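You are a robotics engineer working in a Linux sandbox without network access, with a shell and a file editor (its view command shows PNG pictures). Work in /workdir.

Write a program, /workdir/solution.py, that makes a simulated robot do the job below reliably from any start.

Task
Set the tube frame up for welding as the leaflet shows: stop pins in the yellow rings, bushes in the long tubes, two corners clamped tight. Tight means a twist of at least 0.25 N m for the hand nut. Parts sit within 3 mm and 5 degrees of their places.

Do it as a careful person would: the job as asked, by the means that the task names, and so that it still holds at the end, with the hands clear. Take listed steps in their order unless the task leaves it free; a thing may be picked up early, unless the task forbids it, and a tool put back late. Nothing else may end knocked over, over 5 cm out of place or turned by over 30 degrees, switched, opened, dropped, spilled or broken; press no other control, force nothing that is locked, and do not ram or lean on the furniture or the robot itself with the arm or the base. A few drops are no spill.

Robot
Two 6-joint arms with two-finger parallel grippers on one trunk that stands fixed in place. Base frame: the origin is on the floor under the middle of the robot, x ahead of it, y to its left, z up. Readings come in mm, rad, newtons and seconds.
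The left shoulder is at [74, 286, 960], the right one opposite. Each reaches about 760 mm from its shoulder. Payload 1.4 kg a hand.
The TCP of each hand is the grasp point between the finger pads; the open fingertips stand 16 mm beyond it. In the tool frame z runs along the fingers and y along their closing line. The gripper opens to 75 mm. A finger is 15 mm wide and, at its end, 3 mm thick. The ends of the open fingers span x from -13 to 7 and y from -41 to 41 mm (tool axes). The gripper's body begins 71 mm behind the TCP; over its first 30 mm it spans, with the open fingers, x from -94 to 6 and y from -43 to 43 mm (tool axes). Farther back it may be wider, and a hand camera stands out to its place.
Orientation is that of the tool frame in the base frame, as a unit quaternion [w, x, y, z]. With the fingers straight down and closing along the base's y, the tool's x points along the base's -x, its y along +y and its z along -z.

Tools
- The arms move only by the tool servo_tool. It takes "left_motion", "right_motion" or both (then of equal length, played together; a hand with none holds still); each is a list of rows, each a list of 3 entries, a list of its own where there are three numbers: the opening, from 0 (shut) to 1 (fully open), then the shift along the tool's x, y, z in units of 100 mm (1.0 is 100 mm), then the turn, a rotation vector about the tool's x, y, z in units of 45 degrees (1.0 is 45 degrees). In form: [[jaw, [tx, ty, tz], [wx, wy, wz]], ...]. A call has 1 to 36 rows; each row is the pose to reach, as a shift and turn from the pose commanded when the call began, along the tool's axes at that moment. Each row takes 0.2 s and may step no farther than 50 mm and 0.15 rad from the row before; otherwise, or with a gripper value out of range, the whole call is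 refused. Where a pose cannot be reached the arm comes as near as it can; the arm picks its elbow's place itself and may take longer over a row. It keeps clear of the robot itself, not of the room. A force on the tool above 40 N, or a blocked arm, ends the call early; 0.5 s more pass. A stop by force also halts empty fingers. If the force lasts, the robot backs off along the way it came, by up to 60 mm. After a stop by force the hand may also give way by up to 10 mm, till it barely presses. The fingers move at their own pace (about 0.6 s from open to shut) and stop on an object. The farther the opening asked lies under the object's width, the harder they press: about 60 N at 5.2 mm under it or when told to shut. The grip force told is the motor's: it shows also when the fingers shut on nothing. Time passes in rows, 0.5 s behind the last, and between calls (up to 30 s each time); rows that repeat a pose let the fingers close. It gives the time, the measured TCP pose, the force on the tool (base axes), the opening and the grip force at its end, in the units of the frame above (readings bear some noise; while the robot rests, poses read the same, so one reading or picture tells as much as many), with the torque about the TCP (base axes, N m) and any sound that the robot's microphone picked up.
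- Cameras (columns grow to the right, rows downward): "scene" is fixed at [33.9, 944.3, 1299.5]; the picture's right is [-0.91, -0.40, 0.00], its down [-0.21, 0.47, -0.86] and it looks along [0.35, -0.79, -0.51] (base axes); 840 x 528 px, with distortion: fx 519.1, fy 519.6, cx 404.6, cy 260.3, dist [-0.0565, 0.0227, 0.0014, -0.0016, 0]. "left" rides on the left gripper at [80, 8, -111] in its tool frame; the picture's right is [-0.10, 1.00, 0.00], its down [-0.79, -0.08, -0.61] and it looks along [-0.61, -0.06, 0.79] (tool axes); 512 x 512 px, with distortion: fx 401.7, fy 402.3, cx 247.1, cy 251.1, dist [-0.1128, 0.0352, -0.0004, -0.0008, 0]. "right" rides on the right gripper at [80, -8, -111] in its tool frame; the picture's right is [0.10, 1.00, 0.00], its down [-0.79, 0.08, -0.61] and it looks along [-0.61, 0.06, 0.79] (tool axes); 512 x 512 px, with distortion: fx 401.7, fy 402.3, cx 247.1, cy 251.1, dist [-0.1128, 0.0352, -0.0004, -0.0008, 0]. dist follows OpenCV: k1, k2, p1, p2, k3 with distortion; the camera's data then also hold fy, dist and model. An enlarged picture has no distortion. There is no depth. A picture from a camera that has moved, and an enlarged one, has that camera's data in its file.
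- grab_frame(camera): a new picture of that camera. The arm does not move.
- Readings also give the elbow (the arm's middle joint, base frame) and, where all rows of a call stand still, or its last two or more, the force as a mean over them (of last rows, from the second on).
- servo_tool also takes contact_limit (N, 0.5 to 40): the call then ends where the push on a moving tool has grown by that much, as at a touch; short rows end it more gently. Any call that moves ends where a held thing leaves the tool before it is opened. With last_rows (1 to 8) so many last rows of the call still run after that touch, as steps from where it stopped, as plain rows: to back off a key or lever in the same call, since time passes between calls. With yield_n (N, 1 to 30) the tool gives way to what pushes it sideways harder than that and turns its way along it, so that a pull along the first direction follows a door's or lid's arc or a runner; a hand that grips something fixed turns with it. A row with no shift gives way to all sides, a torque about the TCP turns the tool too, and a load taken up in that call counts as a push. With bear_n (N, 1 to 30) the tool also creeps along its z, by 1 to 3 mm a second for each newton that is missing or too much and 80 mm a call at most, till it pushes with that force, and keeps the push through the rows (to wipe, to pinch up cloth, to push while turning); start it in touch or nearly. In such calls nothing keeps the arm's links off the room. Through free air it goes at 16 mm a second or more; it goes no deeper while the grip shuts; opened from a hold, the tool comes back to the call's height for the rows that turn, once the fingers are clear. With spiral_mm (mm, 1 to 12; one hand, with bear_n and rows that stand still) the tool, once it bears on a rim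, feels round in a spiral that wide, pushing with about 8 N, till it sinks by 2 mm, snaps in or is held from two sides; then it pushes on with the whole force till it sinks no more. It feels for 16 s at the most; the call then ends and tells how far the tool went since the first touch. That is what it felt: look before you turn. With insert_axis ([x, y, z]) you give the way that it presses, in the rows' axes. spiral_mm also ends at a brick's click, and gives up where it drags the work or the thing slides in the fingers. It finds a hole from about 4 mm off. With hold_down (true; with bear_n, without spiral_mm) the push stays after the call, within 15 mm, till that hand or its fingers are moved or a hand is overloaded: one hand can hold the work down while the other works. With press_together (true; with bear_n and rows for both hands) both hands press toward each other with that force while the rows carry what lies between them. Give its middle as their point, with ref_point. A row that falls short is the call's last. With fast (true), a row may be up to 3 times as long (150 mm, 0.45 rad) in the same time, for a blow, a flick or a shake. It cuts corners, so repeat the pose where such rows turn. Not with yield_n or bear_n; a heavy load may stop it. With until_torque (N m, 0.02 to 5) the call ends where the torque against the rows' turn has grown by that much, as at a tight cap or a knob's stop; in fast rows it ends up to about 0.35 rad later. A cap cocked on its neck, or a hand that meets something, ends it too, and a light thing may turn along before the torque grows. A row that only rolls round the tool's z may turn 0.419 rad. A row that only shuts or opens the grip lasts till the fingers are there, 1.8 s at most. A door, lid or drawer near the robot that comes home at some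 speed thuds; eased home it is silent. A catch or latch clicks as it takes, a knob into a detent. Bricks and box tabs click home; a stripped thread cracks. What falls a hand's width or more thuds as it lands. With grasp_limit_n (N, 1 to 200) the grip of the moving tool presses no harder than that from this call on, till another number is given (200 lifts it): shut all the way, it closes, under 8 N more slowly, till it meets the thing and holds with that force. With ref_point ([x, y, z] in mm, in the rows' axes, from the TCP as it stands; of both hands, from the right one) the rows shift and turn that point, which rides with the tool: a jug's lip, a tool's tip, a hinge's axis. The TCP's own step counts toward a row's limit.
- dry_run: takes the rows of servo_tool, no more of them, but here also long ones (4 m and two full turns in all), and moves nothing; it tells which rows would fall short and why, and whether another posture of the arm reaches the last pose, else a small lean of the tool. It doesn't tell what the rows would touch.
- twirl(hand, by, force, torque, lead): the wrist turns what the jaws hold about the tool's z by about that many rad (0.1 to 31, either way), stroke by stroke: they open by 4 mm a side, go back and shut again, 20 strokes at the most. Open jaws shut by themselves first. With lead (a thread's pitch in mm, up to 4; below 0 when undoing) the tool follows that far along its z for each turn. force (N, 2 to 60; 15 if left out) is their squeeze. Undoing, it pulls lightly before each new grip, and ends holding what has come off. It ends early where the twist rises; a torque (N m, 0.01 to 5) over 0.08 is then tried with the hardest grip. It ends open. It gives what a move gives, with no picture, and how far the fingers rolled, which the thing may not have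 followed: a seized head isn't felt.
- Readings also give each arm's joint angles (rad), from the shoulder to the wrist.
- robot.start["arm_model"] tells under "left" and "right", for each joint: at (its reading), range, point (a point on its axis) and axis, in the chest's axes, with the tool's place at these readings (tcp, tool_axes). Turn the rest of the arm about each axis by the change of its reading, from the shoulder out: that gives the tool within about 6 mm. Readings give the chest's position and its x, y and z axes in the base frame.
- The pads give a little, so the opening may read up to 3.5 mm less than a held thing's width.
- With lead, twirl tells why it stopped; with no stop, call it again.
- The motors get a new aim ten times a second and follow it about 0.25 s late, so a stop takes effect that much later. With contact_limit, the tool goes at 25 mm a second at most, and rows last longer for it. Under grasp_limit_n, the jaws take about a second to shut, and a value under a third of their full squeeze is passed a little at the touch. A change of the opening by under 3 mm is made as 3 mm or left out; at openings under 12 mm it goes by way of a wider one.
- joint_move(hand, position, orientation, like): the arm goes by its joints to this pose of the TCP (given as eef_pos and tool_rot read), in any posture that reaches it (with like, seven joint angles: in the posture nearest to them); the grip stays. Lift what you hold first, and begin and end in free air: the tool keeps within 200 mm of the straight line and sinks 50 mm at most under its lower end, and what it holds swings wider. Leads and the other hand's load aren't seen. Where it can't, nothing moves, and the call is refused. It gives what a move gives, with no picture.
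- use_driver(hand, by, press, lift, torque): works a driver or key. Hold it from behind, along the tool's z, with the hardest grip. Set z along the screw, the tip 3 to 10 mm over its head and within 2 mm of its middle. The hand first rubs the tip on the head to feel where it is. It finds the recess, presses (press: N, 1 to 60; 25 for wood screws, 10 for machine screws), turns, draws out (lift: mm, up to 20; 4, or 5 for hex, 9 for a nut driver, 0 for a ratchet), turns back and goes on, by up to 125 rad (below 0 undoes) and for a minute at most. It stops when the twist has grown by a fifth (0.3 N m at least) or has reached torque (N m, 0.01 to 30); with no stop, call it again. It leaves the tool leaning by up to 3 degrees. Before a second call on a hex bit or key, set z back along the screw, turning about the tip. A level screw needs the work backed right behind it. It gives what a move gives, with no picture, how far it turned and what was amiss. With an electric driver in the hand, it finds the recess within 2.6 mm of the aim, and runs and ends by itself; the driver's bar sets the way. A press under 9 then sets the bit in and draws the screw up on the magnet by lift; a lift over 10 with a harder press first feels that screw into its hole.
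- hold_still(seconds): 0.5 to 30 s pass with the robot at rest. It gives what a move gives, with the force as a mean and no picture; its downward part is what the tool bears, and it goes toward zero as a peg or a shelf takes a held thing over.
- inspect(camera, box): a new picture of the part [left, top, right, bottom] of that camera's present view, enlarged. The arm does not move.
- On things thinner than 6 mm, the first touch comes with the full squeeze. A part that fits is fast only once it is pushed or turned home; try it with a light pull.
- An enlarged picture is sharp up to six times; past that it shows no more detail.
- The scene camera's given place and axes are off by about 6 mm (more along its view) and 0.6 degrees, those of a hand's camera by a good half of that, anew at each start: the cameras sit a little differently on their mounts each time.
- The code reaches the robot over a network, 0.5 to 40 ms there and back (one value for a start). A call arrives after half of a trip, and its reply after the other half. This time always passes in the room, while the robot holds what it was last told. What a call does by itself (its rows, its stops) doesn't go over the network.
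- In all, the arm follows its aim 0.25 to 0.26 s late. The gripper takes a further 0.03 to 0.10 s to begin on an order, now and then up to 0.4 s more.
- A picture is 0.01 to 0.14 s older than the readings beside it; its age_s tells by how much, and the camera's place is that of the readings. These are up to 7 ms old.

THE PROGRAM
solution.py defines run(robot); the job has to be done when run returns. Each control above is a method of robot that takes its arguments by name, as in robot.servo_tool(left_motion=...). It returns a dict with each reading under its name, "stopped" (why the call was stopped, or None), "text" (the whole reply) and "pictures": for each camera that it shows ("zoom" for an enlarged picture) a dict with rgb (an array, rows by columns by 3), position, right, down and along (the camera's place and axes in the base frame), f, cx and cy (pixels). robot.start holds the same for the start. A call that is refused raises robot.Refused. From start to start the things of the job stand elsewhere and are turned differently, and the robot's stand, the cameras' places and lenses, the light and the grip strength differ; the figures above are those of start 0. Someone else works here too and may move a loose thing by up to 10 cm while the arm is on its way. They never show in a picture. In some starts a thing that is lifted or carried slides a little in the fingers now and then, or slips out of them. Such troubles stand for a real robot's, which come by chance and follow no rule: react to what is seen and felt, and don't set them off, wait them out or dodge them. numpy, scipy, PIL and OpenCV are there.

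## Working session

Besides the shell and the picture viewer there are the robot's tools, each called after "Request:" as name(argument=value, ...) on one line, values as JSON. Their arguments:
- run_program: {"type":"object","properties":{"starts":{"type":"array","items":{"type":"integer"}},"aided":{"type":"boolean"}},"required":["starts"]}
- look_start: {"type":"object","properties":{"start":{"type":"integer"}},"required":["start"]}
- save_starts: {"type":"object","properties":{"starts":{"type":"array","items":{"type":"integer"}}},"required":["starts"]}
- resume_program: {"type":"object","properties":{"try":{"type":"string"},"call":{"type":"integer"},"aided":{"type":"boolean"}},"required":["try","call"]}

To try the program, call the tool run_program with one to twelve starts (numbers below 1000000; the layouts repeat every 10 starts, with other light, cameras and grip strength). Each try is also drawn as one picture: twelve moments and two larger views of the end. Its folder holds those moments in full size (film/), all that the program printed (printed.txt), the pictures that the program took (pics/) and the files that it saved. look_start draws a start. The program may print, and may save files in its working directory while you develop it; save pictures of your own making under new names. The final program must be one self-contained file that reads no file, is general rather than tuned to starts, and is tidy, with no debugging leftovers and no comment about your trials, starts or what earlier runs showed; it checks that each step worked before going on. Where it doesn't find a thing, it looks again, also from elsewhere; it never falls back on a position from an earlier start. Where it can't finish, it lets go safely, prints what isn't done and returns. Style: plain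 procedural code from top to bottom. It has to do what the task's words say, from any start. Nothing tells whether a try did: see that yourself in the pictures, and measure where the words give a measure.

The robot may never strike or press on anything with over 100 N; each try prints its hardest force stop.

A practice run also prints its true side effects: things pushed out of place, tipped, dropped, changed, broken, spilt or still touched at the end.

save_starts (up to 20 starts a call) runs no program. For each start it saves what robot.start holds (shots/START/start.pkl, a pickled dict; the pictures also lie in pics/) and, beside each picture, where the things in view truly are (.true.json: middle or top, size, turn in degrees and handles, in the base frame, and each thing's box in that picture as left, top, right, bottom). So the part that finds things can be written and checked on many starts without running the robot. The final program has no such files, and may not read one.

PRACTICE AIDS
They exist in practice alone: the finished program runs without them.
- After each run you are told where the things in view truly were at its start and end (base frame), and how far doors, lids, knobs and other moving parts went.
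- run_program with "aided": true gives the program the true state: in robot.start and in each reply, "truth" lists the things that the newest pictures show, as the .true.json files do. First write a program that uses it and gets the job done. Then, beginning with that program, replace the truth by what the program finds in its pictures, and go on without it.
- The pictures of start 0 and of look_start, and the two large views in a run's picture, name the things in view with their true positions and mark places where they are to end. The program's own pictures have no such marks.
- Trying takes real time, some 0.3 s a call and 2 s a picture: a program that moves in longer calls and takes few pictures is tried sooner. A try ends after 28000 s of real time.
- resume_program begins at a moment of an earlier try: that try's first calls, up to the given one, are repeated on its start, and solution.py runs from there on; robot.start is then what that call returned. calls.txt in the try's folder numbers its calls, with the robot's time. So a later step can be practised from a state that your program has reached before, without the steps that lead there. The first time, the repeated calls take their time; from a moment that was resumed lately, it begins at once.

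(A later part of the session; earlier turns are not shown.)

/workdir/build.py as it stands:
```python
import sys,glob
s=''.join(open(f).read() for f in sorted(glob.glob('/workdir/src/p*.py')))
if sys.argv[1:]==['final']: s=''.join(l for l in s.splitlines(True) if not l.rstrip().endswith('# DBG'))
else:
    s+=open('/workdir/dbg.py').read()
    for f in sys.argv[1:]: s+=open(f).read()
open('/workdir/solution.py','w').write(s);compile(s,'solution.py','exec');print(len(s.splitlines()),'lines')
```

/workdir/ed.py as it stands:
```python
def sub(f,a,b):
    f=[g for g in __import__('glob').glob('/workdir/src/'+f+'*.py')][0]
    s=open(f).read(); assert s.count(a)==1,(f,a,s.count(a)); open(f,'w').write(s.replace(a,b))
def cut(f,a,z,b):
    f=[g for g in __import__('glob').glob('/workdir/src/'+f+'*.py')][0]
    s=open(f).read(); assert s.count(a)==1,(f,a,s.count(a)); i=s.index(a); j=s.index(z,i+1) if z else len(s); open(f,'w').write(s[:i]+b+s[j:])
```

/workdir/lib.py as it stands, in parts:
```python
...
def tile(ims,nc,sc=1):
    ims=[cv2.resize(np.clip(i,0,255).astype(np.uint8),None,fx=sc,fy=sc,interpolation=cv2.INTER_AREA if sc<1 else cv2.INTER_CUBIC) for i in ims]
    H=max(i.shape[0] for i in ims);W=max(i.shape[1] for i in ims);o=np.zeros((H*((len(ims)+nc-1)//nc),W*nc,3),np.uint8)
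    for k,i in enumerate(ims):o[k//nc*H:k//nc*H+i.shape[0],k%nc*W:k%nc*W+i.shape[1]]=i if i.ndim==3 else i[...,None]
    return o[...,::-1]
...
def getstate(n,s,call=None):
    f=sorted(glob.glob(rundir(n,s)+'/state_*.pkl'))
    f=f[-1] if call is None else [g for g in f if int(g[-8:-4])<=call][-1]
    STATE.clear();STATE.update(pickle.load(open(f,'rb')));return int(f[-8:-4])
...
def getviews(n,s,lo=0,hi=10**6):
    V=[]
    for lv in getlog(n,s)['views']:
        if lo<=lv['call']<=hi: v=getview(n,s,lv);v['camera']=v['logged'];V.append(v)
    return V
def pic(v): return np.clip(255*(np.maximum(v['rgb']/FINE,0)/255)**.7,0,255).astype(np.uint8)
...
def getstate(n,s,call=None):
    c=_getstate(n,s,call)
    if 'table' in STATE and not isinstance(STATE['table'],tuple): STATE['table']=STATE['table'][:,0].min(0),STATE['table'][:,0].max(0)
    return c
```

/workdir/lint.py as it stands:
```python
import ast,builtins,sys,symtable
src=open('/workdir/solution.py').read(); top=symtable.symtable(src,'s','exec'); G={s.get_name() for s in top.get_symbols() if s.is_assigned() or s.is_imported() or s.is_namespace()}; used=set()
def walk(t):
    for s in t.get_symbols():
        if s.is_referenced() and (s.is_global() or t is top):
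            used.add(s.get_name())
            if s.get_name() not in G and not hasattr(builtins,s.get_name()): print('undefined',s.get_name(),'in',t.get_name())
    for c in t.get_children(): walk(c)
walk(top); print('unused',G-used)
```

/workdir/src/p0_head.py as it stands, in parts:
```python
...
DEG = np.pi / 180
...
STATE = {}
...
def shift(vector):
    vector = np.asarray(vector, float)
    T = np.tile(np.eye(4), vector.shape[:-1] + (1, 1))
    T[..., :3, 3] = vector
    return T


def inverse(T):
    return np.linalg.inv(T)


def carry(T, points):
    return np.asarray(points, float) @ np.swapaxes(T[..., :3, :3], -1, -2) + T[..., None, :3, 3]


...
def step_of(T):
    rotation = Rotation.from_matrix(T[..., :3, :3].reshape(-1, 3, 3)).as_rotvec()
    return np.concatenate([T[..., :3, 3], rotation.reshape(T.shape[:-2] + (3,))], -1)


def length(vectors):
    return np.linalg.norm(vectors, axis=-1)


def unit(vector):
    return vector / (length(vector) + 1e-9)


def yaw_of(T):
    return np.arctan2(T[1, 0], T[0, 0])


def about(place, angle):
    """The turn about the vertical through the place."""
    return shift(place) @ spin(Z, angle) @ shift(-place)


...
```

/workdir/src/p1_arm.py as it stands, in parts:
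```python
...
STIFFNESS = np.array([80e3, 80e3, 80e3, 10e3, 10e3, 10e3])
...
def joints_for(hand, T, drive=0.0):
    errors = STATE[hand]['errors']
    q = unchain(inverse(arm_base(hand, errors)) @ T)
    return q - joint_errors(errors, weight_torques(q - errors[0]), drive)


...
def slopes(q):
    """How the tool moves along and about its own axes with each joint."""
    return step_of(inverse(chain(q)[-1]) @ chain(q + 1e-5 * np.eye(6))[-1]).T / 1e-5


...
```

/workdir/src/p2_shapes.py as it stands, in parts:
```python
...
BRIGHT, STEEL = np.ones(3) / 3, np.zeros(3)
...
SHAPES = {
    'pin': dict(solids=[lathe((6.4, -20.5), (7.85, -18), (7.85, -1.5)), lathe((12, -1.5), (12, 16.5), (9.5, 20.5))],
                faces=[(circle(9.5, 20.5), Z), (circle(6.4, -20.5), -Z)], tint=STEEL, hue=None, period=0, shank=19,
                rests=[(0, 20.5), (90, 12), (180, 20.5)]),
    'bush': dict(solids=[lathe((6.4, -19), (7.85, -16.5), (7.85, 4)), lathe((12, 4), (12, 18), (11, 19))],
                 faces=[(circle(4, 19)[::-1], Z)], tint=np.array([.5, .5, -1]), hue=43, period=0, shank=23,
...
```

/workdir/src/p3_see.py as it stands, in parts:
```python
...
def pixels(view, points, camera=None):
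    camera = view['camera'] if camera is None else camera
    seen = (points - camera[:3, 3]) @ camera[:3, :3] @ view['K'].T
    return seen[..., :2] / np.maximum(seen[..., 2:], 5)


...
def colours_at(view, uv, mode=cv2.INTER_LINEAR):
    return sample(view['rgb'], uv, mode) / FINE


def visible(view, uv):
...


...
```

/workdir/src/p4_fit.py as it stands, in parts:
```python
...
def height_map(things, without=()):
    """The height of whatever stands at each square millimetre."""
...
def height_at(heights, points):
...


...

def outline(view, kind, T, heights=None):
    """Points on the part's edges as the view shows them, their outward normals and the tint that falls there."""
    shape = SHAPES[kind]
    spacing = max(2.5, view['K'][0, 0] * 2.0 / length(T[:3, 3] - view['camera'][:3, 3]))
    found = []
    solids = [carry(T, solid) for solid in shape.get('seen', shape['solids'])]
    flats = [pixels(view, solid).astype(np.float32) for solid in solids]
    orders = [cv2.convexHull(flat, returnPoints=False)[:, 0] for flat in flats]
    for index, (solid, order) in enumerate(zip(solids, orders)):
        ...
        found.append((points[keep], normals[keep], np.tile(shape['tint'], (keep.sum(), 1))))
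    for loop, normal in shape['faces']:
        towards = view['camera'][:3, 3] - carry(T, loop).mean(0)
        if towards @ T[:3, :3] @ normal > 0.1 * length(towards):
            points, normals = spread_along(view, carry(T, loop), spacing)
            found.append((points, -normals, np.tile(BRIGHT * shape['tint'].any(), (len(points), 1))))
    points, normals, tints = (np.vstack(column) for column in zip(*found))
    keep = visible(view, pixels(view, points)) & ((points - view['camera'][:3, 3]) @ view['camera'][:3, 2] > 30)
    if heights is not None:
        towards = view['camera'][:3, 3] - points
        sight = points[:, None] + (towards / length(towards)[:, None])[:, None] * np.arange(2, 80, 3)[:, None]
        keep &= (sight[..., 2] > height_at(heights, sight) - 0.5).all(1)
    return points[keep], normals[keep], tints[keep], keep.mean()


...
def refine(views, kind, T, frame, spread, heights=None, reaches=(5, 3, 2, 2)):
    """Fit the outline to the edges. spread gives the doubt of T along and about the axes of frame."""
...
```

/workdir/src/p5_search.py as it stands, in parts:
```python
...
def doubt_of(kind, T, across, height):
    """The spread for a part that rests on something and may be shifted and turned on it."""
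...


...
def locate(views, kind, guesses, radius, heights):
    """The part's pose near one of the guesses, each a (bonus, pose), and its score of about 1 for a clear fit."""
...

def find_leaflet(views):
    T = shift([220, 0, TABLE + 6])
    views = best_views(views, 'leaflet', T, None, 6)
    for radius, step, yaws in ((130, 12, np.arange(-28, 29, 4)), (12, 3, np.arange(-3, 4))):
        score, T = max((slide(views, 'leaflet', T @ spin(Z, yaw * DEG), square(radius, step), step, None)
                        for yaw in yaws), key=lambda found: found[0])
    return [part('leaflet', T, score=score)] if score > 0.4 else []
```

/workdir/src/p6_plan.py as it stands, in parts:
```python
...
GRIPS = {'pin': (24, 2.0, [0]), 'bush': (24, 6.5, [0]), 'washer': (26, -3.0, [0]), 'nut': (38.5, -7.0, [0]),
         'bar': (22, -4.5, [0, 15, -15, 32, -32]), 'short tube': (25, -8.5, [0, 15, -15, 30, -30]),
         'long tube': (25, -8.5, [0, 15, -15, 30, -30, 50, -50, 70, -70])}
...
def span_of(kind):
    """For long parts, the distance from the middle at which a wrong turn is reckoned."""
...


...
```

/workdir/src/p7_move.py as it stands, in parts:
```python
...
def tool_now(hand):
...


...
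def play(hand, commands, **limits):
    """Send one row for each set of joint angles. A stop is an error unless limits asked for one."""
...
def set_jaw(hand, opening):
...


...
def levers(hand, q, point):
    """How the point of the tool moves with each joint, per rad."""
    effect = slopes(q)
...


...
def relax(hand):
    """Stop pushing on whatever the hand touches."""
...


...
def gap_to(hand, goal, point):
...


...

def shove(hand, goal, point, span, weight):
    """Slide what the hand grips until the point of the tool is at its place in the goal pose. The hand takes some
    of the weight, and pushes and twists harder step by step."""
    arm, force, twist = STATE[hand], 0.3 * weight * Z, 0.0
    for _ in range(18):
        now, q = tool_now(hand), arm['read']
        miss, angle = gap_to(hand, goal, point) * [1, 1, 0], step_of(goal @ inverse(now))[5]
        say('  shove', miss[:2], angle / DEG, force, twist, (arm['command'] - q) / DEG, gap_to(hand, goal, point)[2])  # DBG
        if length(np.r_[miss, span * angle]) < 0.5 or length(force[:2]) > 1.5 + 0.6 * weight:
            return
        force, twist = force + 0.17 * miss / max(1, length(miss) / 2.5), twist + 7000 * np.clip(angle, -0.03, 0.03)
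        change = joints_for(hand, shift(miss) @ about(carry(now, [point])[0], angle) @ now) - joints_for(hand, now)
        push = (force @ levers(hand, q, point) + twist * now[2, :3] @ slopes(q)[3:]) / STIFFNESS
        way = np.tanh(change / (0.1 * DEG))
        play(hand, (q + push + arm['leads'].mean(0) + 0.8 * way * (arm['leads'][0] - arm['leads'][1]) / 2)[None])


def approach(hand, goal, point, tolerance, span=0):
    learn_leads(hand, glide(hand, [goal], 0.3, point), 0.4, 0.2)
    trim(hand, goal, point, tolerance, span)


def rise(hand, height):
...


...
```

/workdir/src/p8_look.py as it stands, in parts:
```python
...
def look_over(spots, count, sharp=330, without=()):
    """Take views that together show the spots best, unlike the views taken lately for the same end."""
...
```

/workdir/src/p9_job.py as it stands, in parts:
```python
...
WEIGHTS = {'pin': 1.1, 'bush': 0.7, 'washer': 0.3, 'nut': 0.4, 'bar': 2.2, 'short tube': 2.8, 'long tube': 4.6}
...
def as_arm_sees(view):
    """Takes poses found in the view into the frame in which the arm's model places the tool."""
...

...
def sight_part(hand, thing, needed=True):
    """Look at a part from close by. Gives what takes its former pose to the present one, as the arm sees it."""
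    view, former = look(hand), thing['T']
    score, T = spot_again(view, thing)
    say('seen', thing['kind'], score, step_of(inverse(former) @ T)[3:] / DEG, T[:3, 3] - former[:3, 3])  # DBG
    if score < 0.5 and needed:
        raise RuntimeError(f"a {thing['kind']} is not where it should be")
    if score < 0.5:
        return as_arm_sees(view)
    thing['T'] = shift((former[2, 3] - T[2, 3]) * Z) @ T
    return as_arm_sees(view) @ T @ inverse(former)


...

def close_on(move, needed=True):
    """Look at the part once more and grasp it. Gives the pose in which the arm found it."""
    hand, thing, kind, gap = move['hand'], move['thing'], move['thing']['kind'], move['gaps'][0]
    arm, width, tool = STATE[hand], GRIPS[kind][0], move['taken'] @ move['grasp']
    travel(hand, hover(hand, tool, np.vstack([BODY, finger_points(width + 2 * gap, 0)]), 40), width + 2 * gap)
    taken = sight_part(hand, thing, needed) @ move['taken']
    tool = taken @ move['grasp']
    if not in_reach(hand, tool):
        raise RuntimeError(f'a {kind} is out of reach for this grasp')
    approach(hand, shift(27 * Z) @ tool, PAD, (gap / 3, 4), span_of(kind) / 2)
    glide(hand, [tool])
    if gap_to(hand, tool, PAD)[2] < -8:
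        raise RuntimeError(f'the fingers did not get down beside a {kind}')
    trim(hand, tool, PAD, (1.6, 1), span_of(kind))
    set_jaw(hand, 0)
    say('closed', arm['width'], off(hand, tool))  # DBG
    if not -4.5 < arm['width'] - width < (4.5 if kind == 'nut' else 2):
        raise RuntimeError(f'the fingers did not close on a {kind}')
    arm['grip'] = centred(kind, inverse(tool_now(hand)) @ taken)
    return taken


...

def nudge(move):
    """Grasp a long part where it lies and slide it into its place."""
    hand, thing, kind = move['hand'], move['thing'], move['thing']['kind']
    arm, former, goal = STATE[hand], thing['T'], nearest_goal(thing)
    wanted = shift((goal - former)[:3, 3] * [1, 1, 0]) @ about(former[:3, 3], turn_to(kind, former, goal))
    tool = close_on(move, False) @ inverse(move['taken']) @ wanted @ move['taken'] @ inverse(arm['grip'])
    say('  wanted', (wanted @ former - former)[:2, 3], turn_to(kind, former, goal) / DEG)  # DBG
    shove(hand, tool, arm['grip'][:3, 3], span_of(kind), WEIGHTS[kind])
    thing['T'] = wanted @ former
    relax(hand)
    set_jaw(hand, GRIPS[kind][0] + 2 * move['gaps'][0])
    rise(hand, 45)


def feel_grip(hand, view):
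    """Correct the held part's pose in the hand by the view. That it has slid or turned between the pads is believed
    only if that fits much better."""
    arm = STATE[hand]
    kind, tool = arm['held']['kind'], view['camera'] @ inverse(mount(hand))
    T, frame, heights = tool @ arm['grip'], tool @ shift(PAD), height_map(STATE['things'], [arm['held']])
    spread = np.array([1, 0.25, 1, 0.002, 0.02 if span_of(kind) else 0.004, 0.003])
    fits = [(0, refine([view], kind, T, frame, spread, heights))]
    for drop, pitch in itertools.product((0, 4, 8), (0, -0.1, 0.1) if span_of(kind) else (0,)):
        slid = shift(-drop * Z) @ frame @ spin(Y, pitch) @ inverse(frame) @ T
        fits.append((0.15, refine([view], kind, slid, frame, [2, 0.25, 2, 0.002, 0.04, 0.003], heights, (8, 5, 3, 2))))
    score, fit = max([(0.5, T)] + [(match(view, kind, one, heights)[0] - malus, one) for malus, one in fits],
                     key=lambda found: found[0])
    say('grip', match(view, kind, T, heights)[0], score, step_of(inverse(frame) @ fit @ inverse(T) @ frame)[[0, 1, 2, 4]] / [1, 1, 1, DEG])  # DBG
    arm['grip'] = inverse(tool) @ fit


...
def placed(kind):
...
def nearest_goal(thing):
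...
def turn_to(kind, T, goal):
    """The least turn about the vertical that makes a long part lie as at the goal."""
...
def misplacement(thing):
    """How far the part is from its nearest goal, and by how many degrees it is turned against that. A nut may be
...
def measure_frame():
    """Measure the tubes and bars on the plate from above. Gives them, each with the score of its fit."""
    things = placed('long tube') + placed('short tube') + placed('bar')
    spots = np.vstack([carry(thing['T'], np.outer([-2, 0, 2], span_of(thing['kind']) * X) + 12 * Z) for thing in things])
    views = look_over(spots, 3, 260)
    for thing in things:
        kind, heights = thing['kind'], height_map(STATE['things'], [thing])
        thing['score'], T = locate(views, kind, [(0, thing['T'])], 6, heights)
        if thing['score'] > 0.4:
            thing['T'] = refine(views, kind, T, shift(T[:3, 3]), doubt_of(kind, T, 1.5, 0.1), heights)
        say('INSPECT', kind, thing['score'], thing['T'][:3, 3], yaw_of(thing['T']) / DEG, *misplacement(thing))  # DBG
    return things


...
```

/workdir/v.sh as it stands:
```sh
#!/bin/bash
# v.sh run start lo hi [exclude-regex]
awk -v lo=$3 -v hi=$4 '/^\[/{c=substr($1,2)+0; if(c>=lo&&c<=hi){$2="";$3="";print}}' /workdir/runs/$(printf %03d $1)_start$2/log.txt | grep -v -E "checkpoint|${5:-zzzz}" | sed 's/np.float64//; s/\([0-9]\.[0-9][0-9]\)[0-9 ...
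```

```bash
cd /workdir; ./v.sh 21 46 0 2000 'sight|trim' 170 | head -120
```

```text
[528 INSPECT long tube 1.0 [75.85 -0.03 12.44] -89.99 0.56 0.01
[528 INSPECT long tube 1.01 [-75.7 0.55 12.45] 90.04 0.68 0.04
[528 INSPECT short tube 0.96 [ -1.15 -123.51 12.44] -179.55 2.13 0.45
[528 INSPECT short tube 0.94 [ -1.25 125.06 12.48] 0.22 1.27 0.22
[528 NUDGE short tube left [ 3.42 -0. 8.93] [8]
[530 seen short tube 1.08 [-0. -0. 0.01] [ 0.07 -0.14 -0.51]
[534 closed 24.8 [-1. 0.55 -1.76 0.29 0.41 -0.29]
[534 wanted [ 1.15 -1.79] -0.45
[534 shove [ 1.16 -2.36] -0.63 [0. 0. 0.84] 0.0 [-0.2 1.05 -0.11 0.01 -0.39 -0.25] 0.0
[535 shove [ 1.32 -2.06] -0.48 [ 0.19 -0.38 0.84] -76.76 [-0.33 0.49 -0.7 -0.62 0.39 0.17] -0.45
[536 shove [1.76 0.55] -0.15 [ 0.41 -0.73 0.84] -135.2 [-0.22 0.35 -0.7 -1. 0.76 0.51] -0.74
[537 shove [1.71 0.37] 0.13 [ 0.71 -0.64 0.84] -153.09 [-0.17 0.07 -0.33 -1.89 0.4 0.42] -0.23
[538 shove [ 0.79 -0.46] 0.01 [ 1. -0.57 0.84] -137.06 [-0.17 0.33 -0.86 -1.74 0.05 0.46] -0.57
[539 shove [1.64 0.54] 0.13 [ 1.13 -0.65 0.84] -136.31 [-0.05 0.3 -0.9 -2. 0.13 0.45] -0.59
[540 shove [0.64 0.09] 0.16 [ 1.41 -0.56 0.84] -119.88 [-0.04 0.21 -0.77 -2.25 -0.21 0.27] -0.72
[541 shove [0.82 0.09] 0.22 [ 1.52 -0.54 0.84] -100.61 [ 0. 0.18 -0.97 -2.34 -0.46 0.04] -0.47
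[542 shove [0.53 0.1 ] 0.18 [ 1.66 -0.53 0.84] -74.01 [ 0.06 0.23 -0.96 -2.46 -0.54 -0.06] -0.64
[543 shove [ 0.36 -0.51] 0.16 [ 1.75 -0.51 0.84] -52.03 [ 0.05 0.14 -1.04 -2.57 -0.8 -0.24] -0.37
[544 shove [ 0.41 -0.19] 0.19 [ 1.81 -0.6 0.84] -31.99 [ 0.06 0.13 -0.86 -2.82 -0.67 -0.35] -0.35
[547 NUDGE short tube left [-0. 0. 7.5] [8]
[549 seen short tube 1.05 [ 0. -0. -0.08] [ 3.04 -0.01 -0.09]
[552 closed 24.8 [-0.87 -0.05 -1.88 -0.41 -0.02 -0.11]
[552 wanted [1.25 0.24] -0.22
[552 shove [1.25 0.32] -0.33 [0. 0. 0.84] 0.0 [ 0.11 1.01 -0.24 0.15 0.28 -0.23] -0.0
[553 shove [1.36 0.29] -0.28 [0.21 0.05 0.84] -40.59 [ 0.04 0.5 -0.66 -0.07 0.05 0.13] -0.13
[554 shove [ 0.68 -0.17] -0.39 [0.44 0.1 0.84] -74.62 [-0.05 0.51 -0.73 -0.25 -0.1 0.46] -0.36
[555 shove [ 0.79 -0.27] -0.07 [0.56 0.08 0.84] -122.63 [-0.11 0.36 -0.68 -0.65 -0.02 0.46] -0.39
[556 shove [ 0.23 -0.43] -0.14 [0.69 0.03 0.84] -131.29 [-0.21 0.47 -0.81 -0.64 -0.13 0.63] -0.71
[567 INSPECT long tube 0.97 [75.81 -4.12 12.44] -89.99 4.15 0.01
[567 INSPECT long tube 1.02 [-75.7 1.43 12.45] 90.03 1.48 0.03
[567 INSPECT short tube 0.97 [ -0.99 -125.77 12.44] 179.61 1.1 0.39
[567 INSPECT short tube 0.87 [ -1.13 125.6 12.47] 0.01 1.17 0.01
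[567 NUDGE long tube left [-31.74 0. 8.13] [8]
[571 seen long tube 1.09 [-0. -0. -0.02] [ 0.09 5.21 -0.33]
[579 closed 24.8 [-0.72 0.24 -1.17 0.11 -1.89 0.19]
[579 wanted [-0.51 4.12] -0.01
[579 shove [-0.17 4.12] 0.16 [0. 0. 1.38] 0.0 [-0.07 0.46 -0. -0.38 0.35 -0.22] -0.0
[580 shove [-0.5 2.77] -0.03 [-0.02 0.42 1.38] 19.43 [ 0.01 -0.96 -0.1 -0.21 0.32 0.02] 0.04
[581 shove [0.24 3.65] 0.17 [-0.09 0.84 1.38] 16.36 [ 0.28 -1.15 -0.04 -0.05 -0.1 -0.01] 0.48
[582 shove [-0.01 3.39] 0.11 [-0.07 1.27 1.38] 37.13 [ 0.52 -1. -0.08 0.09 -0.4 0. ] 0.34
[583 shove [-0.1 2.95] 0.06 [-0.07 1.69 1.38] 50.65 [ 0.67 -1.09 0.03 0.06 -0.87 -0.08] 0.4
[584 shove [-0.02 2.22] 0.14 [-0.08 2.12 1.38] 57.44 [ 0.85 -0.82 -0.36 0.55 -1.08 -0.23] 0.56
[585 shove [-0.06 1.92] -0.01 [-0.08 2.49 1.38] 74.63 [ 0.99 -1.08 0.06 0.22 -1.63 -0.17] 0.71
[586 shove [0.02 1.28] 0.05 [-0.09 2.82 1.38] 74.01 [ 1.08 -0.7 -0.3 0.73 -1.87 -0.33] 0.55
[587 shove [-0.27 1.09] 0.03 [-0.09 3.04 1.38] 79.52 [ 1.17 -0.94 0.1 0.48 -2.18 -0.34] 0.87
[588 shove [-0.3 1.1] 0.03 [-0.14 3.22 1.38] 82.93 [ 1.25 -0.98 0.11 0.5 -2.34 -0.34] 0.73
[589 shove [-0.67 0.99] 0.02 [-0.19 3.41 1.38] 86.33 [ 1.32 -0.99 0.12 0.7 -2.43 -0.33] 0.78
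[590 shove [-0.47 0.97] 0.03 [-0.3 3.58 1.38] 89.06 [ 1.35 -1.01 0.18 0.7 -2.65 -0.32] 0.67
[591 shove [-0.34 0.76] 0.01 [-0.38 3.74 1.38] 92.27 [ 1.39 -0.81 -0.13 1.22 -2.78 -0.31] 0.73
[592 shove [0.3 0.58] 0.01 [-0.44 3.87 1.38] 93.92 [ 1.43 -0.83 -0.07 1.15 -2.89 -0.3 ] 1.07
[593 shove [-0.05 0.52] 0.02 [-0.39 3.97 1.38] 95.71 [ 1.47 -0.02 -0.36 1.36 -2.93 -0.34] 1.06
[594 shove [0.54 0.44] 0.01 [-0.39 4.06 1.38] 97.56 [ 1.46 -0.61 0.14 0.9 -3.18 -0.39] 0.92
[595 shove [-0.44 0.48] -0.01 [-0.3 4.13 1.38] 98.45 [ 1.5 0.08 -0.06 1.14 -3.19 -0.41] 0.4
[596 shove [0.18 0.15] -0.01 [-0.38 4.22 1.38] 97.72 [ 1.51 -0.95 0.2 0.89 -3.23 -0.38] 1.1
[599 NUDGE long tube left [-30. -0. 7.5] [8]
[602 seen long tube 1.1 [-0. 0. -0.02] [ 0.02 -0.01 -0.22]
[607 closed 24.8 [ 0.31 -0.3 -1.8 -0.16 0.14 -0.03]
[607 wanted [ 0.4 -1.43] -0.03
[607 shove [ 0.73 -1.43] -0.05 [0. 0. 1.38] 0.0 [-0.03 0.67 -0.31 -0.05 -0.1 -0.11] 0.0
[608 shove [ 0.58 -1.52] -0.19 [ 0.12 -0.24 1.38] -6.24 [-0.16 0.25 -0.48 -0.07 -0.4 -0. ] -0.26
[609 shove [ 0.34 -1.51] -0.22 [ 0.22 -0.5 1.38] -29.98 [-0.34 0.25 -0.63 -0.28 -0.34 0.2 ] -0.4
[610 shove [ 0.53 -1.64] -0.17 [ 0.28 -0.76 1.38] -56.5 [-0.4 0.17 -0.72 -0.61 -0.11 0.41] -0.18
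[611 shove [ 0.16 -1.56] -0.16 [ 0.37 -1.04 1.38] -76.99 [-0.46 0.14 -0.71 -0.9 0.11 0.56] -0.19
[612 shove [ 0.25 -1.25] -0.16 [ 0.4 -1.3 1.38] -97.0 [-0.56 0.17 -0.82 -1.19 0.16 0.63] -0.39
[613 shove [ 0.53 -1.09] -0.02 [ 0.44 -1.52 1.38] -117.05 [-0.55 0.03 -0.86 -1.44 0.43 0.75] 0.14
[614 shove [ 0.3 -0.78] -0.01 [ 0.53 -1.7 1.38] -118.93 [-0.6 0.13 -0.95 -1.58 0.5 0.73] -0.1
[615 shove [ 0.48 -0.86] -0.01 [ 0.58 -1.83 1.38] -120.29 [-0.62 -0.01 -0.89 -1.93 0.58 0.77] 0.18
[616 shove [ 0.27 -0.68] -0.01 [ 0.66 -1.98 1.38] -121.01 [-0.64 0.01 -0.91 -2.1 0.65 0.81] 0.03
[617 shove [ 0.3 -0.52] 0.04 [ 0.71 -2.09 1.38] -121.93 [-0.64 -0.06 -0.99 -2.22 0.71 0.82] 0.29
[618 shove [0.08 0.23] 0.17 [ 0.76 -2.18 1.38] -117.38 [-0.53 -0.04 -1.03 -2.28 0.87 0.79] 0.08
[627 INSPECT long tube 0.98 [75.85 0.98 12.42] -89.97 1.13 0.03
[627 INSPECT long tube 0.99 [-75.26 2.51 12.42] 89.72 2.52 0.28
[627 INSPECT short tube 0.96 [ -0.69 -125.78 12.43] 179.56 0.84 0.44
[627 INSPECT short tube 0.88 [ -1.85 125.77 12.47] 0.17 1.91 0.17
[627 NUDGE long tube left [-30. -0. 7.5] [8]
[629 seen long tube 1.08 [-0. 0. -0.01] [-0.04 -2.17 -0.11]
[632 closed 24.8 [-1.35 -0.19 -0.24 0.37 0.01 -0.25]
[632 wanted [-0.04 -2.51] 0.28
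[632 shove [ 0.25 -2.52] 0.03 [0. 0. 1.38] 0.0 [ 0.12 0.74 0.38 -0.59 0.33 -0.05] -0.0
[633 shove [ 0.67 -1.93] 0.2 [ 0.04 -0.42 1.38] 3.83 [-0. 0.38 -0.56 0.07 -0.05 -0.14] -0.36
[634 shove [ 0.11 -2.96] 0.03 [ 0.16 -0.75 1.38] 27.99 [-0.27 0.19 -0.56 -0.29 0.04 -0.2 ] -0.16
[635 shove [ 0.05 -2.46] -0.03 [ 0.17 -1.18 1.38] 31.17 [-0.34 0.22 -0.7 -0.56 0.39 -0.12] -0.15
[636 shove [-0.2 -1.76] -0.02 [ 0.18 -1.6 1.38] 27.5 [-0.49 0.09 -0.56 -1.11 0.62 -0.18] -0.07
[637 shove [ 0.04 -1. ] 0.0 [ 0.15 -1.9 1.38] 25.06 [-0.48 0.14 -0.8 -1.21 1.03 -0.1 ] -0.16
[638 shove [ 0.16 -0.92] 0.04 [ 0.15 -2.07 1.38] 25.38 [-0.62 0.07 -0.85 -1.43 1.01 -0.19] 0.08
[639 shove [ 0.12 -0.99] 0.05 [ 0.18 -2.22 1.38] 30.41 [-0.6 0.07 -0.88 -1.57 1.31 -0.16] 0.1
[640 shove [ 0.13 -0.68] 0.03 [ 0.2 -2.39 1.38] 36.41 [-0.63 0.07 -0.91 -1.7 1.35 -0.16] 0.1
[641 shove [ 0.2 -0.86] -0.0 [ 0.22 -2.51 1.38] 40.06 [-0.66 -0.03 -0.89 -1.94 1.46 -0.15] 0.26
[642 shove [ 0.08 -0.58] 0.02 [ 0.26 -2.65 1.38] 39.69 [-0.72 0.04 -0.96 -2. 1.43 -0.18] 0.13
[643 shove [ 0.04 -0.72] 0.02 [ 0.27 -2.75 1.38] 41.89 [-0.69 -0.08 -0.96 -2.18 1.68 -0.15] 0.21
[644 shove [ 0.1 -0.58] 0.04 [ 0.28 -2.87 1.38] 44.49 [-0.73 -0.08 -0.99 -2.27 1.7 -0.18] 0.25
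[645 shove [ 0.14 -0.4 ] 0.04 [ 0.29 -2.97 1.38] 49.88 [-0.75 -0.17 -0.9 -2.45 1.69 -0.21] 0.59
[649 settled [ 0. 0. -0.52 0.28 0. 0. ] [-0.01 -0. 0.03 -0.07 0. -0. ]
[649 NUDGE short tube left [-0. 0. 7.5] [8]
[651 seen short tube 1.06 [ 0. -0. -0.01] [ 3.29 -0.02 -0.19]
[657 closed 24.8 [ 1.25 0.36 -1.3 -0.12 -0.25 -0.23]
[657 wanted [ 1.85 -0.47] -0.17
[657 shove [ 1.85 -0.82] -0.39 [0. 0. 0.84] 0.0 [ 0.06 0.58 -0.18 -0.28 -0.13 -0.17] 0.0
[658 shove [ 2. -1.32] -0.41 [ 0.31 -0.14 0.84] -48.08 [-0.07 0.35 -0.65 -0.16 0.16 0.22] -0.56
[659 shove [ 2.04 -0.61] -0.31 [ 0.65 -0.36 0.84] -97.66 [-0.15 0.02 -0.36 -0.88 0.27 0.53] -0.32
[660 shove [ 1.93 -0.6 ] -0.26 [ 1. -0.47 0.84] -135.88 [-0.21 0.18 -0.83 -1.07 0.48 0.73] -0.63
[661 shove [ 1.65 -0.65] -0.34 [ 1.33 -0.57 0.84] -167.58 [-0.34 0.15 -0.9 -1.52 0.39 0.94] -0.81
[662 shove [ 1.76 -0.54] -0.25 [ 1.61 -0.68 0.84] -208.67 [-0.36 -0.1 -0.67 -2.23 0.53 1.05] -0.26
[663 shove [ 1.46 -0.56] -0.24 [ 1.91 -0.77 0.84] -239.11 [-0.39 0.06 -1.05 -2.37 0.63 1.26] -0.64
[664 shove [ 1.55 -0.65] -0.18 [ 2.16 -0.87 0.84] -269.04 [-0.47 -0.01 -1.07 -2.82 0.61 1.32] -0.54
[665 shove [ 1.25 -0.38] -0.12 [ 2.42 -0.98 0.84] -291.57 [-0.46 -0.02 -1.18 -3.07 0.73 1.45] -0.54
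[666 shove [ 1.18 -0.46] -0.13 [ 2.63 -1.04 0.84] -306.73 [-0.49 -0.17 -1.02 -3.64 0.76 1.52] -0.34
[667 shove [ 0.93 -0.37] -0.13 [ 2.83 -1.12 0.84] -322.83 [-0.51 -0.06 -1.28 -3.73 0.82 1.6 ] -0.7
[668 shove [-0.41 0.26] 0.42 [ 2.99 -1.18 0.84] -338.38 [-0.51 -0.16 -1.17 -3.8 0.64 1.14] -0.65
[678 INSPECT long tube 0.98 [75.19 -1.36 12.42] -90.56 1.36 0.57
[678 INSPECT long tube 0.99 [-75.28 -2.13 12.42] 89.86 2.13 0.14
[678 INSPECT short tube 1.0 [ -0.44 -126.17 12.46] 179.97 0.97 0.03
[678 INSPECT short tube 0.9 [ -3.87 125.36 12.44] -0.56 3.87 0.56
[678 memory 174 cpu 10.75 real 1392.16
```

```bash
cd /workdir && head -3 runs/021_start46/log.txt | cut -c1-80; tail -2 runs/021_start46/log.txt; ls runs/021_start46/pics | head -8; cat > t60.py <<'E'
from lib import *
getstate(21,46)
V=getviews(21,46,670,700)
ims=[]
for v in V:
    im=cv2.resize(pic(v),None,fx=1.15,fy=1.15,interpolation=cv2.INTER_CUBIC);ims.append(im)
    print(v['call'],v['camera'][:3,3])
for v in V:
    for c in [(-75,125),(75,125),(-75,-125),(75,-125)]:
        xs=np.arange(25,-25,-50/161);P=np.stack(np.broadcast_arrays(xs[:,None]+c[0],xs[None]+c[1],25.),-1)
        uv=pixels(v,P);im=colours_at(v,uv,cv2.INTER_CUBIC)*visible(v,uv)[...,None];ims.append(np.clip(255*(np.maximum(im,0)/255)**.7,0,255))
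a=tile(ims[:3],3);b=tile(ims[3:],12)
w=min(a.shape[1],b.shape[1]);cv2.imwrite('/tmp/m.png',np.vstack([a[:,:w],b[:,:w]]))
E
python3 t60.py
```

```text
[523 893s 30:33] sight [ 0.31  0.46 -0.38 -0.1  -0.03 -0.03]
[525 897s 30:39] sight [ 0.01 -0.54 -0.47 -0.04 -0.06 -0.  ]
[528 907s 30:48] sight [ 0.94 -0.49 -0.08  0.2   0.13  0.04]
[678 1094s 35:56] checkpoint end
[678 1094s 35:56] memory 174 cpu 10.75 real 1392.16
571_right.json
571_right.png
573_right.json
573_right.png
575_right.json
575_right.png
578_left.json
578_left.png
673 [-151.11  131.62  222.87]
675 [-19.46 182.91 295.81]
678 [ -64.42 -136.54  211.9 ]
```

View /tmp/m.png

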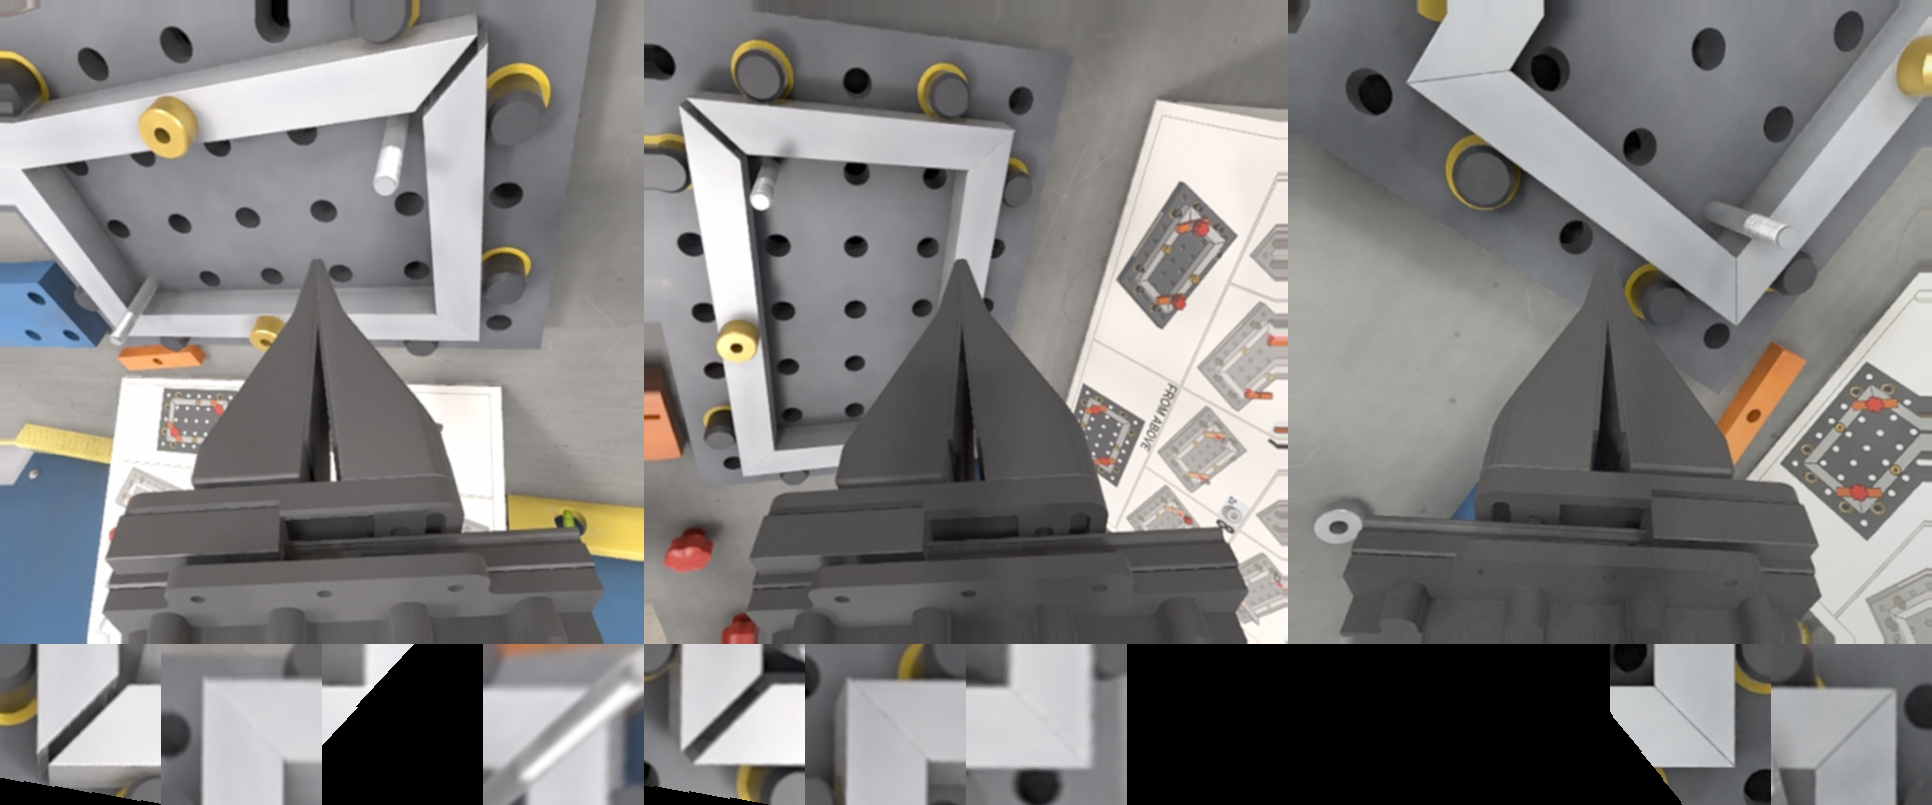

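```bash
cd /workdir && python3 - <<'E'
from ed import *
sub('p4',"""    if heights is not None:
        towards = view['camera'][:3, 3] - points
        sight = points[:, None] + (towards / length(towards)[:, None])[:, None] * np.arange(2, 80, 3)[:, None]
        keep &= (sight[..., 2] > height_at(heights, sight) - 0.5).all(1)
""","""    if heights is not None:
        keep &= in_sight(view, points, heights)
""")
sub('p4',"def outline(view, kind, T, heights=None):",'''def in_sight(view, points, heights):
    towards = view['camera'][:3, 3] - points
    sight = points + np.multiply.outer(np.arange(2, 80, 3), towards / length(towards)[..., None])
    return (sight[..., 2] > height_at(heights, sight) - 0.5).all(0)


def outline(view, kind, T, heights=None):''')
sub('p5',"def find_leaflet(views):",'''def mitre_misfits(views, tube, following, slides, heights):
    """For each pair of slides of two tubes along their lengths: how badly that fits the dark gap at their corner."""
    ends = [carry(one['T'], SHAPES[one['kind']]['solids'][0][corners]).mean(0)
            for one, corners in ((tube, [0, 3]), (following, [1, 2]))]
    across = unit((tube['T'] + following['T'])[:3, 0])
    first, second = slides[:, None] / 2 ** 0.5, (ends[1] - ends[0]) @ across + slides / 2 ** 0.5
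    offsets, misfits = np.arange(-11, 11.1, 0.25), 2 * (first - second).clip(0) ** 2
    points = ends[0] + offsets[:, None] * across + np.multiply.outer(np.arange(-11, 12, 2), np.cross(Z, across))[:, None]
    for view in views:
        uv, blur = pixels(view, points), 1.3 * length(view['camera'][:3, 3] - ends[0]) / view['K'][0, 0]
        rows = (visible(view, uv) & in_sight(view, points, heights))[:, 16:-16].all(1)
        if rows.sum() > 2:
            grey = np.median(colours_at(view, uv[rows]) @ BRIGHT, 0)
            dark = 1 - grey / cv2.morphologyEx(grey[None], cv2.MORPH_CLOSE, np.ones((1, 41), np.uint8))[0]
            gap = (np.tanh((offsets - first[..., None]) / blur) - np.tanh((offsets - second[:, None]) / blur)).clip(0) / 2
            depth = np.clip(gap @ dark / ((gap ** 2).sum(-1) + 1e-9), 0.45, 0.9)
            misfits = misfits + ((dark - depth[..., None] * gap)[..., 12:-12] ** 2).sum(-1) / blur
    return misfits


def fit_mitres(views, tubes):
    """In the closed frame a tube's end looks like its neighbour's, so the four are slid to fit the gaps together."""
    tubes = sorted(tubes, key=lambda tube: -yaw_of(tube['T']))
    for tube in tubes:
        tube['T'] = tube['T'] @ shift(inverse(tube['T'])[0, 3] * X)
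    slides, heights = np.arange(-7.5, 7.6, 0.3), height_map(STATE['things'], tubes)
    a, b, c, d = (np.float32(mitre_misfits(views, tube, following, slides, heights) + 0.001 * slides ** 2)
                  for tube, following in zip(tubes, tubes[1:] + tubes[:1]))
    totals = a[:, :, None, None] + b[:, :, None] + c + d.T[:, None, None]
    for tube, index in zip(tubes, np.unravel_index(totals.argmin(), totals.shape)):
        tube['T'] = tube['T'] @ shift(slides[index] * X)


def find_leaflet(views):''')
sub('p9',"""        say('INSPECT', kind, thing['score'], thing['T'][:3, 3], yaw_of(thing['T']) / DEG, *misplacement(thing))  # DBG
""","""    if len(tubes) == 4:
        fit_mitres(views, tubes)
    for thing in things: say('INSPECT', thing['kind'], thing['score'], thing['T'][:3, 3], yaw_of(thing['T']) / DEG, *misplacement(thing))  # DBG
""")
sub('p9',"""    things = placed('long tube') + placed('short tube') + placed('bar')
""","""    tubes = placed('long tube') + placed('short tube')
    things = tubes + placed('bar')
""")
sub('p9',"""    if score < 0.5:
        return as_arm_sees(view)
""","""    if score < 0.5:
        return as_arm_sees(view)
    if thing['placed']:
        T = T @ shift((inverse(T) @ former)[0, 3] * X)
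""")
E
cat > t61.py <<'E'
from lib import *
def say(*a): pass
def meas(V):
    tubes=placed('long tube')+placed('short tube')
    for thing in tubes:
        kind, heights = thing['kind'], height_map(STATE['things'], [thing])
        thing['score'], T = locate(V, kind, [(0, nearest_goal(thing))], 6, heights)
        thing['T'] = refine(V, kind, T, shift(T[:3, 3]), doubt_of(kind, T, 1.5, 0.1), heights)
    old=np.array([t['T'][:2,3] for t in tubes]).ravel()
    fit_mitres(V,tubes)
    new=np.array([t['T'][:2,3] for t in tubes]).ravel()
    return old,new,[round(turn_to(t['kind'],t['T'],nearest_goal(t))/-DEG,2) for t in tubes]
if __name__=='__main__':
  for lo,hi in ((521,528),(560,567),(621,627),(671,678)):
    getstate(21,46);V=getviews(21,46,lo,hi)[-3:]
    o,n,y=meas(V);print(hi,len(V),o,'\n   ->',n,np.array(y))
    for v in V:
        getstate(21,46);print('       ',meas([v])[1])
E
python3 t61.py
```

```text
528 3 [  75.83   -0.1   -75.74    1.57   -1.15 -123.51    1.7   125.07] 
   -> [  75.83   -0.28  -75.74    1.43   -1.42 -123.51    1.66  125.07] [0.02 0.05 0.46 0.2 ]
        [  75.87   -0.4   -75.8     1.4    -1.44 -123.51   -0.    125.3 ]
        [  75.93   -0.66  -75.73    1.45   -1.35 -123.55    0.56  124.45]
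        [  75.84    0.08  -75.77    1.17   -0.   -125.3     1.89  125.05]
567 3 [  75.77   -0.26  -75.71    1.4    -1.   -125.77   -1.13  125.6 ] 
   -> [  75.77   -0.6   -75.71    1.16   -0.85 -125.77    2.06  125.6 ] [ 0.    0.03 -0.39  0.02]
        [  75.88    0.12  -75.63    1.2    -1.51 -125.68    2.06  125.61]
        [  75.9    -0.37  -75.74    1.48   -1.07 -125.76    1.52  125.58]
        [  75.76   -0.63  -75.77    1.4    -1.06 -125.78    2.87  125.44]
627 3 [  75.82    0.87  -75.25    2.5    -0.72 -125.75    1.59  125.77] 
   -> [  75.82    0.94  -75.27   -0.53   -0.91 -125.75    1.45  125.77] [ 0.03 -0.28 -0.41  0.16]
        [  75.88    1.02  -75.16   -0.55   -1.14 -125.92    1.49  125.75]
        [  75.76    1.23  -75.29   -0.55   -0.   -125.3     1.41  125.77]
        [  75.87    0.87  -75.37    0.01   -0.64 -125.76   -0.    125.3 ]
678 3 [  75.16   -1.36  -75.28   -2.24   -0.37 -126.16   -3.85  125.36] 
   -> [  75.16   -1.05  -75.28   -1.6    -0.7  -126.16    2.73  125.3 ] [-0.57 -0.15 -0.05 -0.56]
        [  75.14   -0.52  -75.29   -1.95   -0.01 -126.06    2.45  125.27]
        [  75.11   -1.37  -75.35   -1.47   -1.52 -126.62    3.12  125.33]
        [  75.27   -1.47  -75.4    -1.39   -1.   -126.15   -0.    125.3 ]
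```

```bash
cd /workdir && python3 - <<'E'
from ed import *
cut('p7','def shove(hand,','def approach(hand,','''def shove(hand, goal, point, span, weight):
    """Slide what the hand grips until the point of the tool is at its place in the goal pose. The hand takes some
    of the weight, and pushes and twists harder step by step; the links give a little under that."""
    arm, force, twist, way = STATE[hand], 0.4 * weight * Z, 0.0, 0.0
    for _ in range(16):
        now, q = tool_now(hand), arm['read']
        miss, angle = (gap_to(hand, goal, point) + 0.25 * force) * [1, 1, 0], step_of(goal @ inverse(now))[5]
        say('  shove', miss[:2], angle / DEG, force, twist, (arm['command'] - q) / DEG, gap_to(hand, goal, point)[2])  # DBG
        if length(np.r_[miss, span * angle]) < 0.55 or length(force[:2]) > 1.5 + 0.6 * weight:
            return
        force, twist = force + 0.19 * miss / max(1, length(miss) / 2.5), twist + 7000 * np.clip(angle, -0.03, 0.03)
        change = joints_for(hand, shift(miss) @ about(carry(now, [point])[0], angle) @ now) - joints_for(hand, now)
        push = (force @ levers(hand, q, point) + twist * now[2, :3] @ slopes(q)[3:]) / STIFFNESS
        way = 0.5 * way + 0.4 * np.tanh(change / (0.1 * DEG))
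        play(hand, (q + push + arm['leads'].mean(0) + way * (arm['leads'][0] - arm['leads'][1]) / 2)[None])


''')
cut('p9','def nudge(move):','def feel_grip','''def nudge(move):
    """Grasp a long part where it lies and slide it into its place."""
    hand, thing, kind = move['hand'], move['thing'], move['thing']['kind']
    former, goal = thing['T'], nearest_goal(thing)
    way, angle = (goal - former)[:3, 3] * [1, 1, 0], turn_to(kind, former, goal)
    close_on(move)
    tool, middle = tool_now(hand), STATE[hand]['grip'][:3, 3]
    say('  wanted', way[:2], angle / DEG)  # DBG
    shove(hand, shift(way) @ about(carry(tool, [middle])[0], angle) @ tool, middle, span_of(kind), WEIGHTS[kind])
    thing['T'] = goal
    relax(hand)
    set_jaw(hand, GRIPS[kind][0] + 2 * move['gaps'][0])
    rise(hand, 45)


''')
sub('p9','''def close_on(move, needed=True):
    """Look at the part once more and grasp it. Gives the pose in which the arm found it."""''','''def close_on(move):
    """Look at the part once more and grasp it."""''')
sub('p9',"sight_part(hand, thing, needed) @ move['taken']","sight_part(hand, thing, not thing['placed']) @ move['taken']")
sub('p9',"""inverse(tool_now(hand)) @ taken)
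    return taken
""","""inverse(tool_now(hand)) @ taken)
""")
E
sed -n '/^def measure_frame/,/^def set_one/p' src/p9*.py; python3 build.py; python3 lint.py
```

```text
def measure_frame():
    """Measure the tubes and bars on the plate from above. Gives them, each with the score of its fit."""
    tubes = placed('long tube') + placed('short tube')
    things = tubes + placed('bar')
    spots = np.vstack([carry(thing['T'], np.outer([-2, 0, 2], span_of(thing['kind']) * X) + 12 * Z) for thing in things])
    views = look_over(spots, 3, 260)
    for thing in things:
        kind, heights = thing['kind'], height_map(STATE['things'], [thing])
        thing['score'], T = locate(views, kind, [(0, thing['T'])], 6, heights)
        if thing['score'] > 0.4:
            thing['T'] = refine(views, kind, T, shift(T[:3, 3]), doubt_of(kind, T, 1.5, 0.1), heights)
    if len(tubes) == 4:
        fit_mitres(views, tubes)
    for thing in things: say('INSPECT', thing['kind'], thing['score'], thing['T'][:3, 3], yaw_of(thing['T']) / DEG, *misplacement(thing))  # DBG
    return things


def badness(thing, allowed):
    """Above 1, the part sits too far off its place. A tube's turn counts by what it makes at the ends."""
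    away, turned = misplacement(thing)
    return max(away, turned * (2 * span_of(thing['kind']) * DEG if 'tube' in thing['kind'] else 0.7)) / allowed


def true_up(kind):
    """Before the parts of this kind go on, slide the tubes and bars that sit badly into their places. One that is
    far off has to be set again. The demands ease with each round."""
    allowed = min(ALLOWED[kind] + 0.15 * STATE['rounds'][kind], 2.6)
    things = sorted(measure_frame(), key=lambda thing: -badness(thing, allowed))
    STATE['rounds'][kind] += 1
    STATE['trued'][kind] = STATE['rounds'][kind] > 9 or badness(things[0], allowed) < 1
    for thing in things:
        if thing['score'] < 0.45 and is_free(thing):
            STATE['trued'][kind], thing['placed'] = False, False
            review(thing, 150)
            mark_found(thing['kind'])
            return
    for thing in things[:2 * (not STATE['trued'][kind])]:
        if badness(thing, allowed) >= 1:
            STATE['task'] = move = plan_nudge(thing)
            if move:
                say('NUDGE', thing['kind'], move['hand'], move['grasp'][:3, 3], move['gaps'])  # DBG
                nudge(move)
            elif badness(thing, 2.6) > 1 and is_free(thing):
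                thing['placed'] = False


def is_free(thing):
    """Whether nothing of a later step rests on the part or hems it in."""
    return not placed({'long tube': 'bush', 'short tube': 'bar', 'bar': 'washer'}[thing['kind']])


def set_one(kind):
2199 lines
unused {'resume', '_'}
```

```bash
cd /workdir && python3 - <<'E'
from ed import *
sub('p9',"    views = look_over(spots, 3, 260)\n    for thing in things:","    views = look_over(spots, max(len(tubes), 3), 260)\n    for thing in things:")
E
python3 build.py; python3 lint.py; rm -f STOP; cp -r src old/src_022
```

```text
2199 lines
unused {'_', 'resume'}
```

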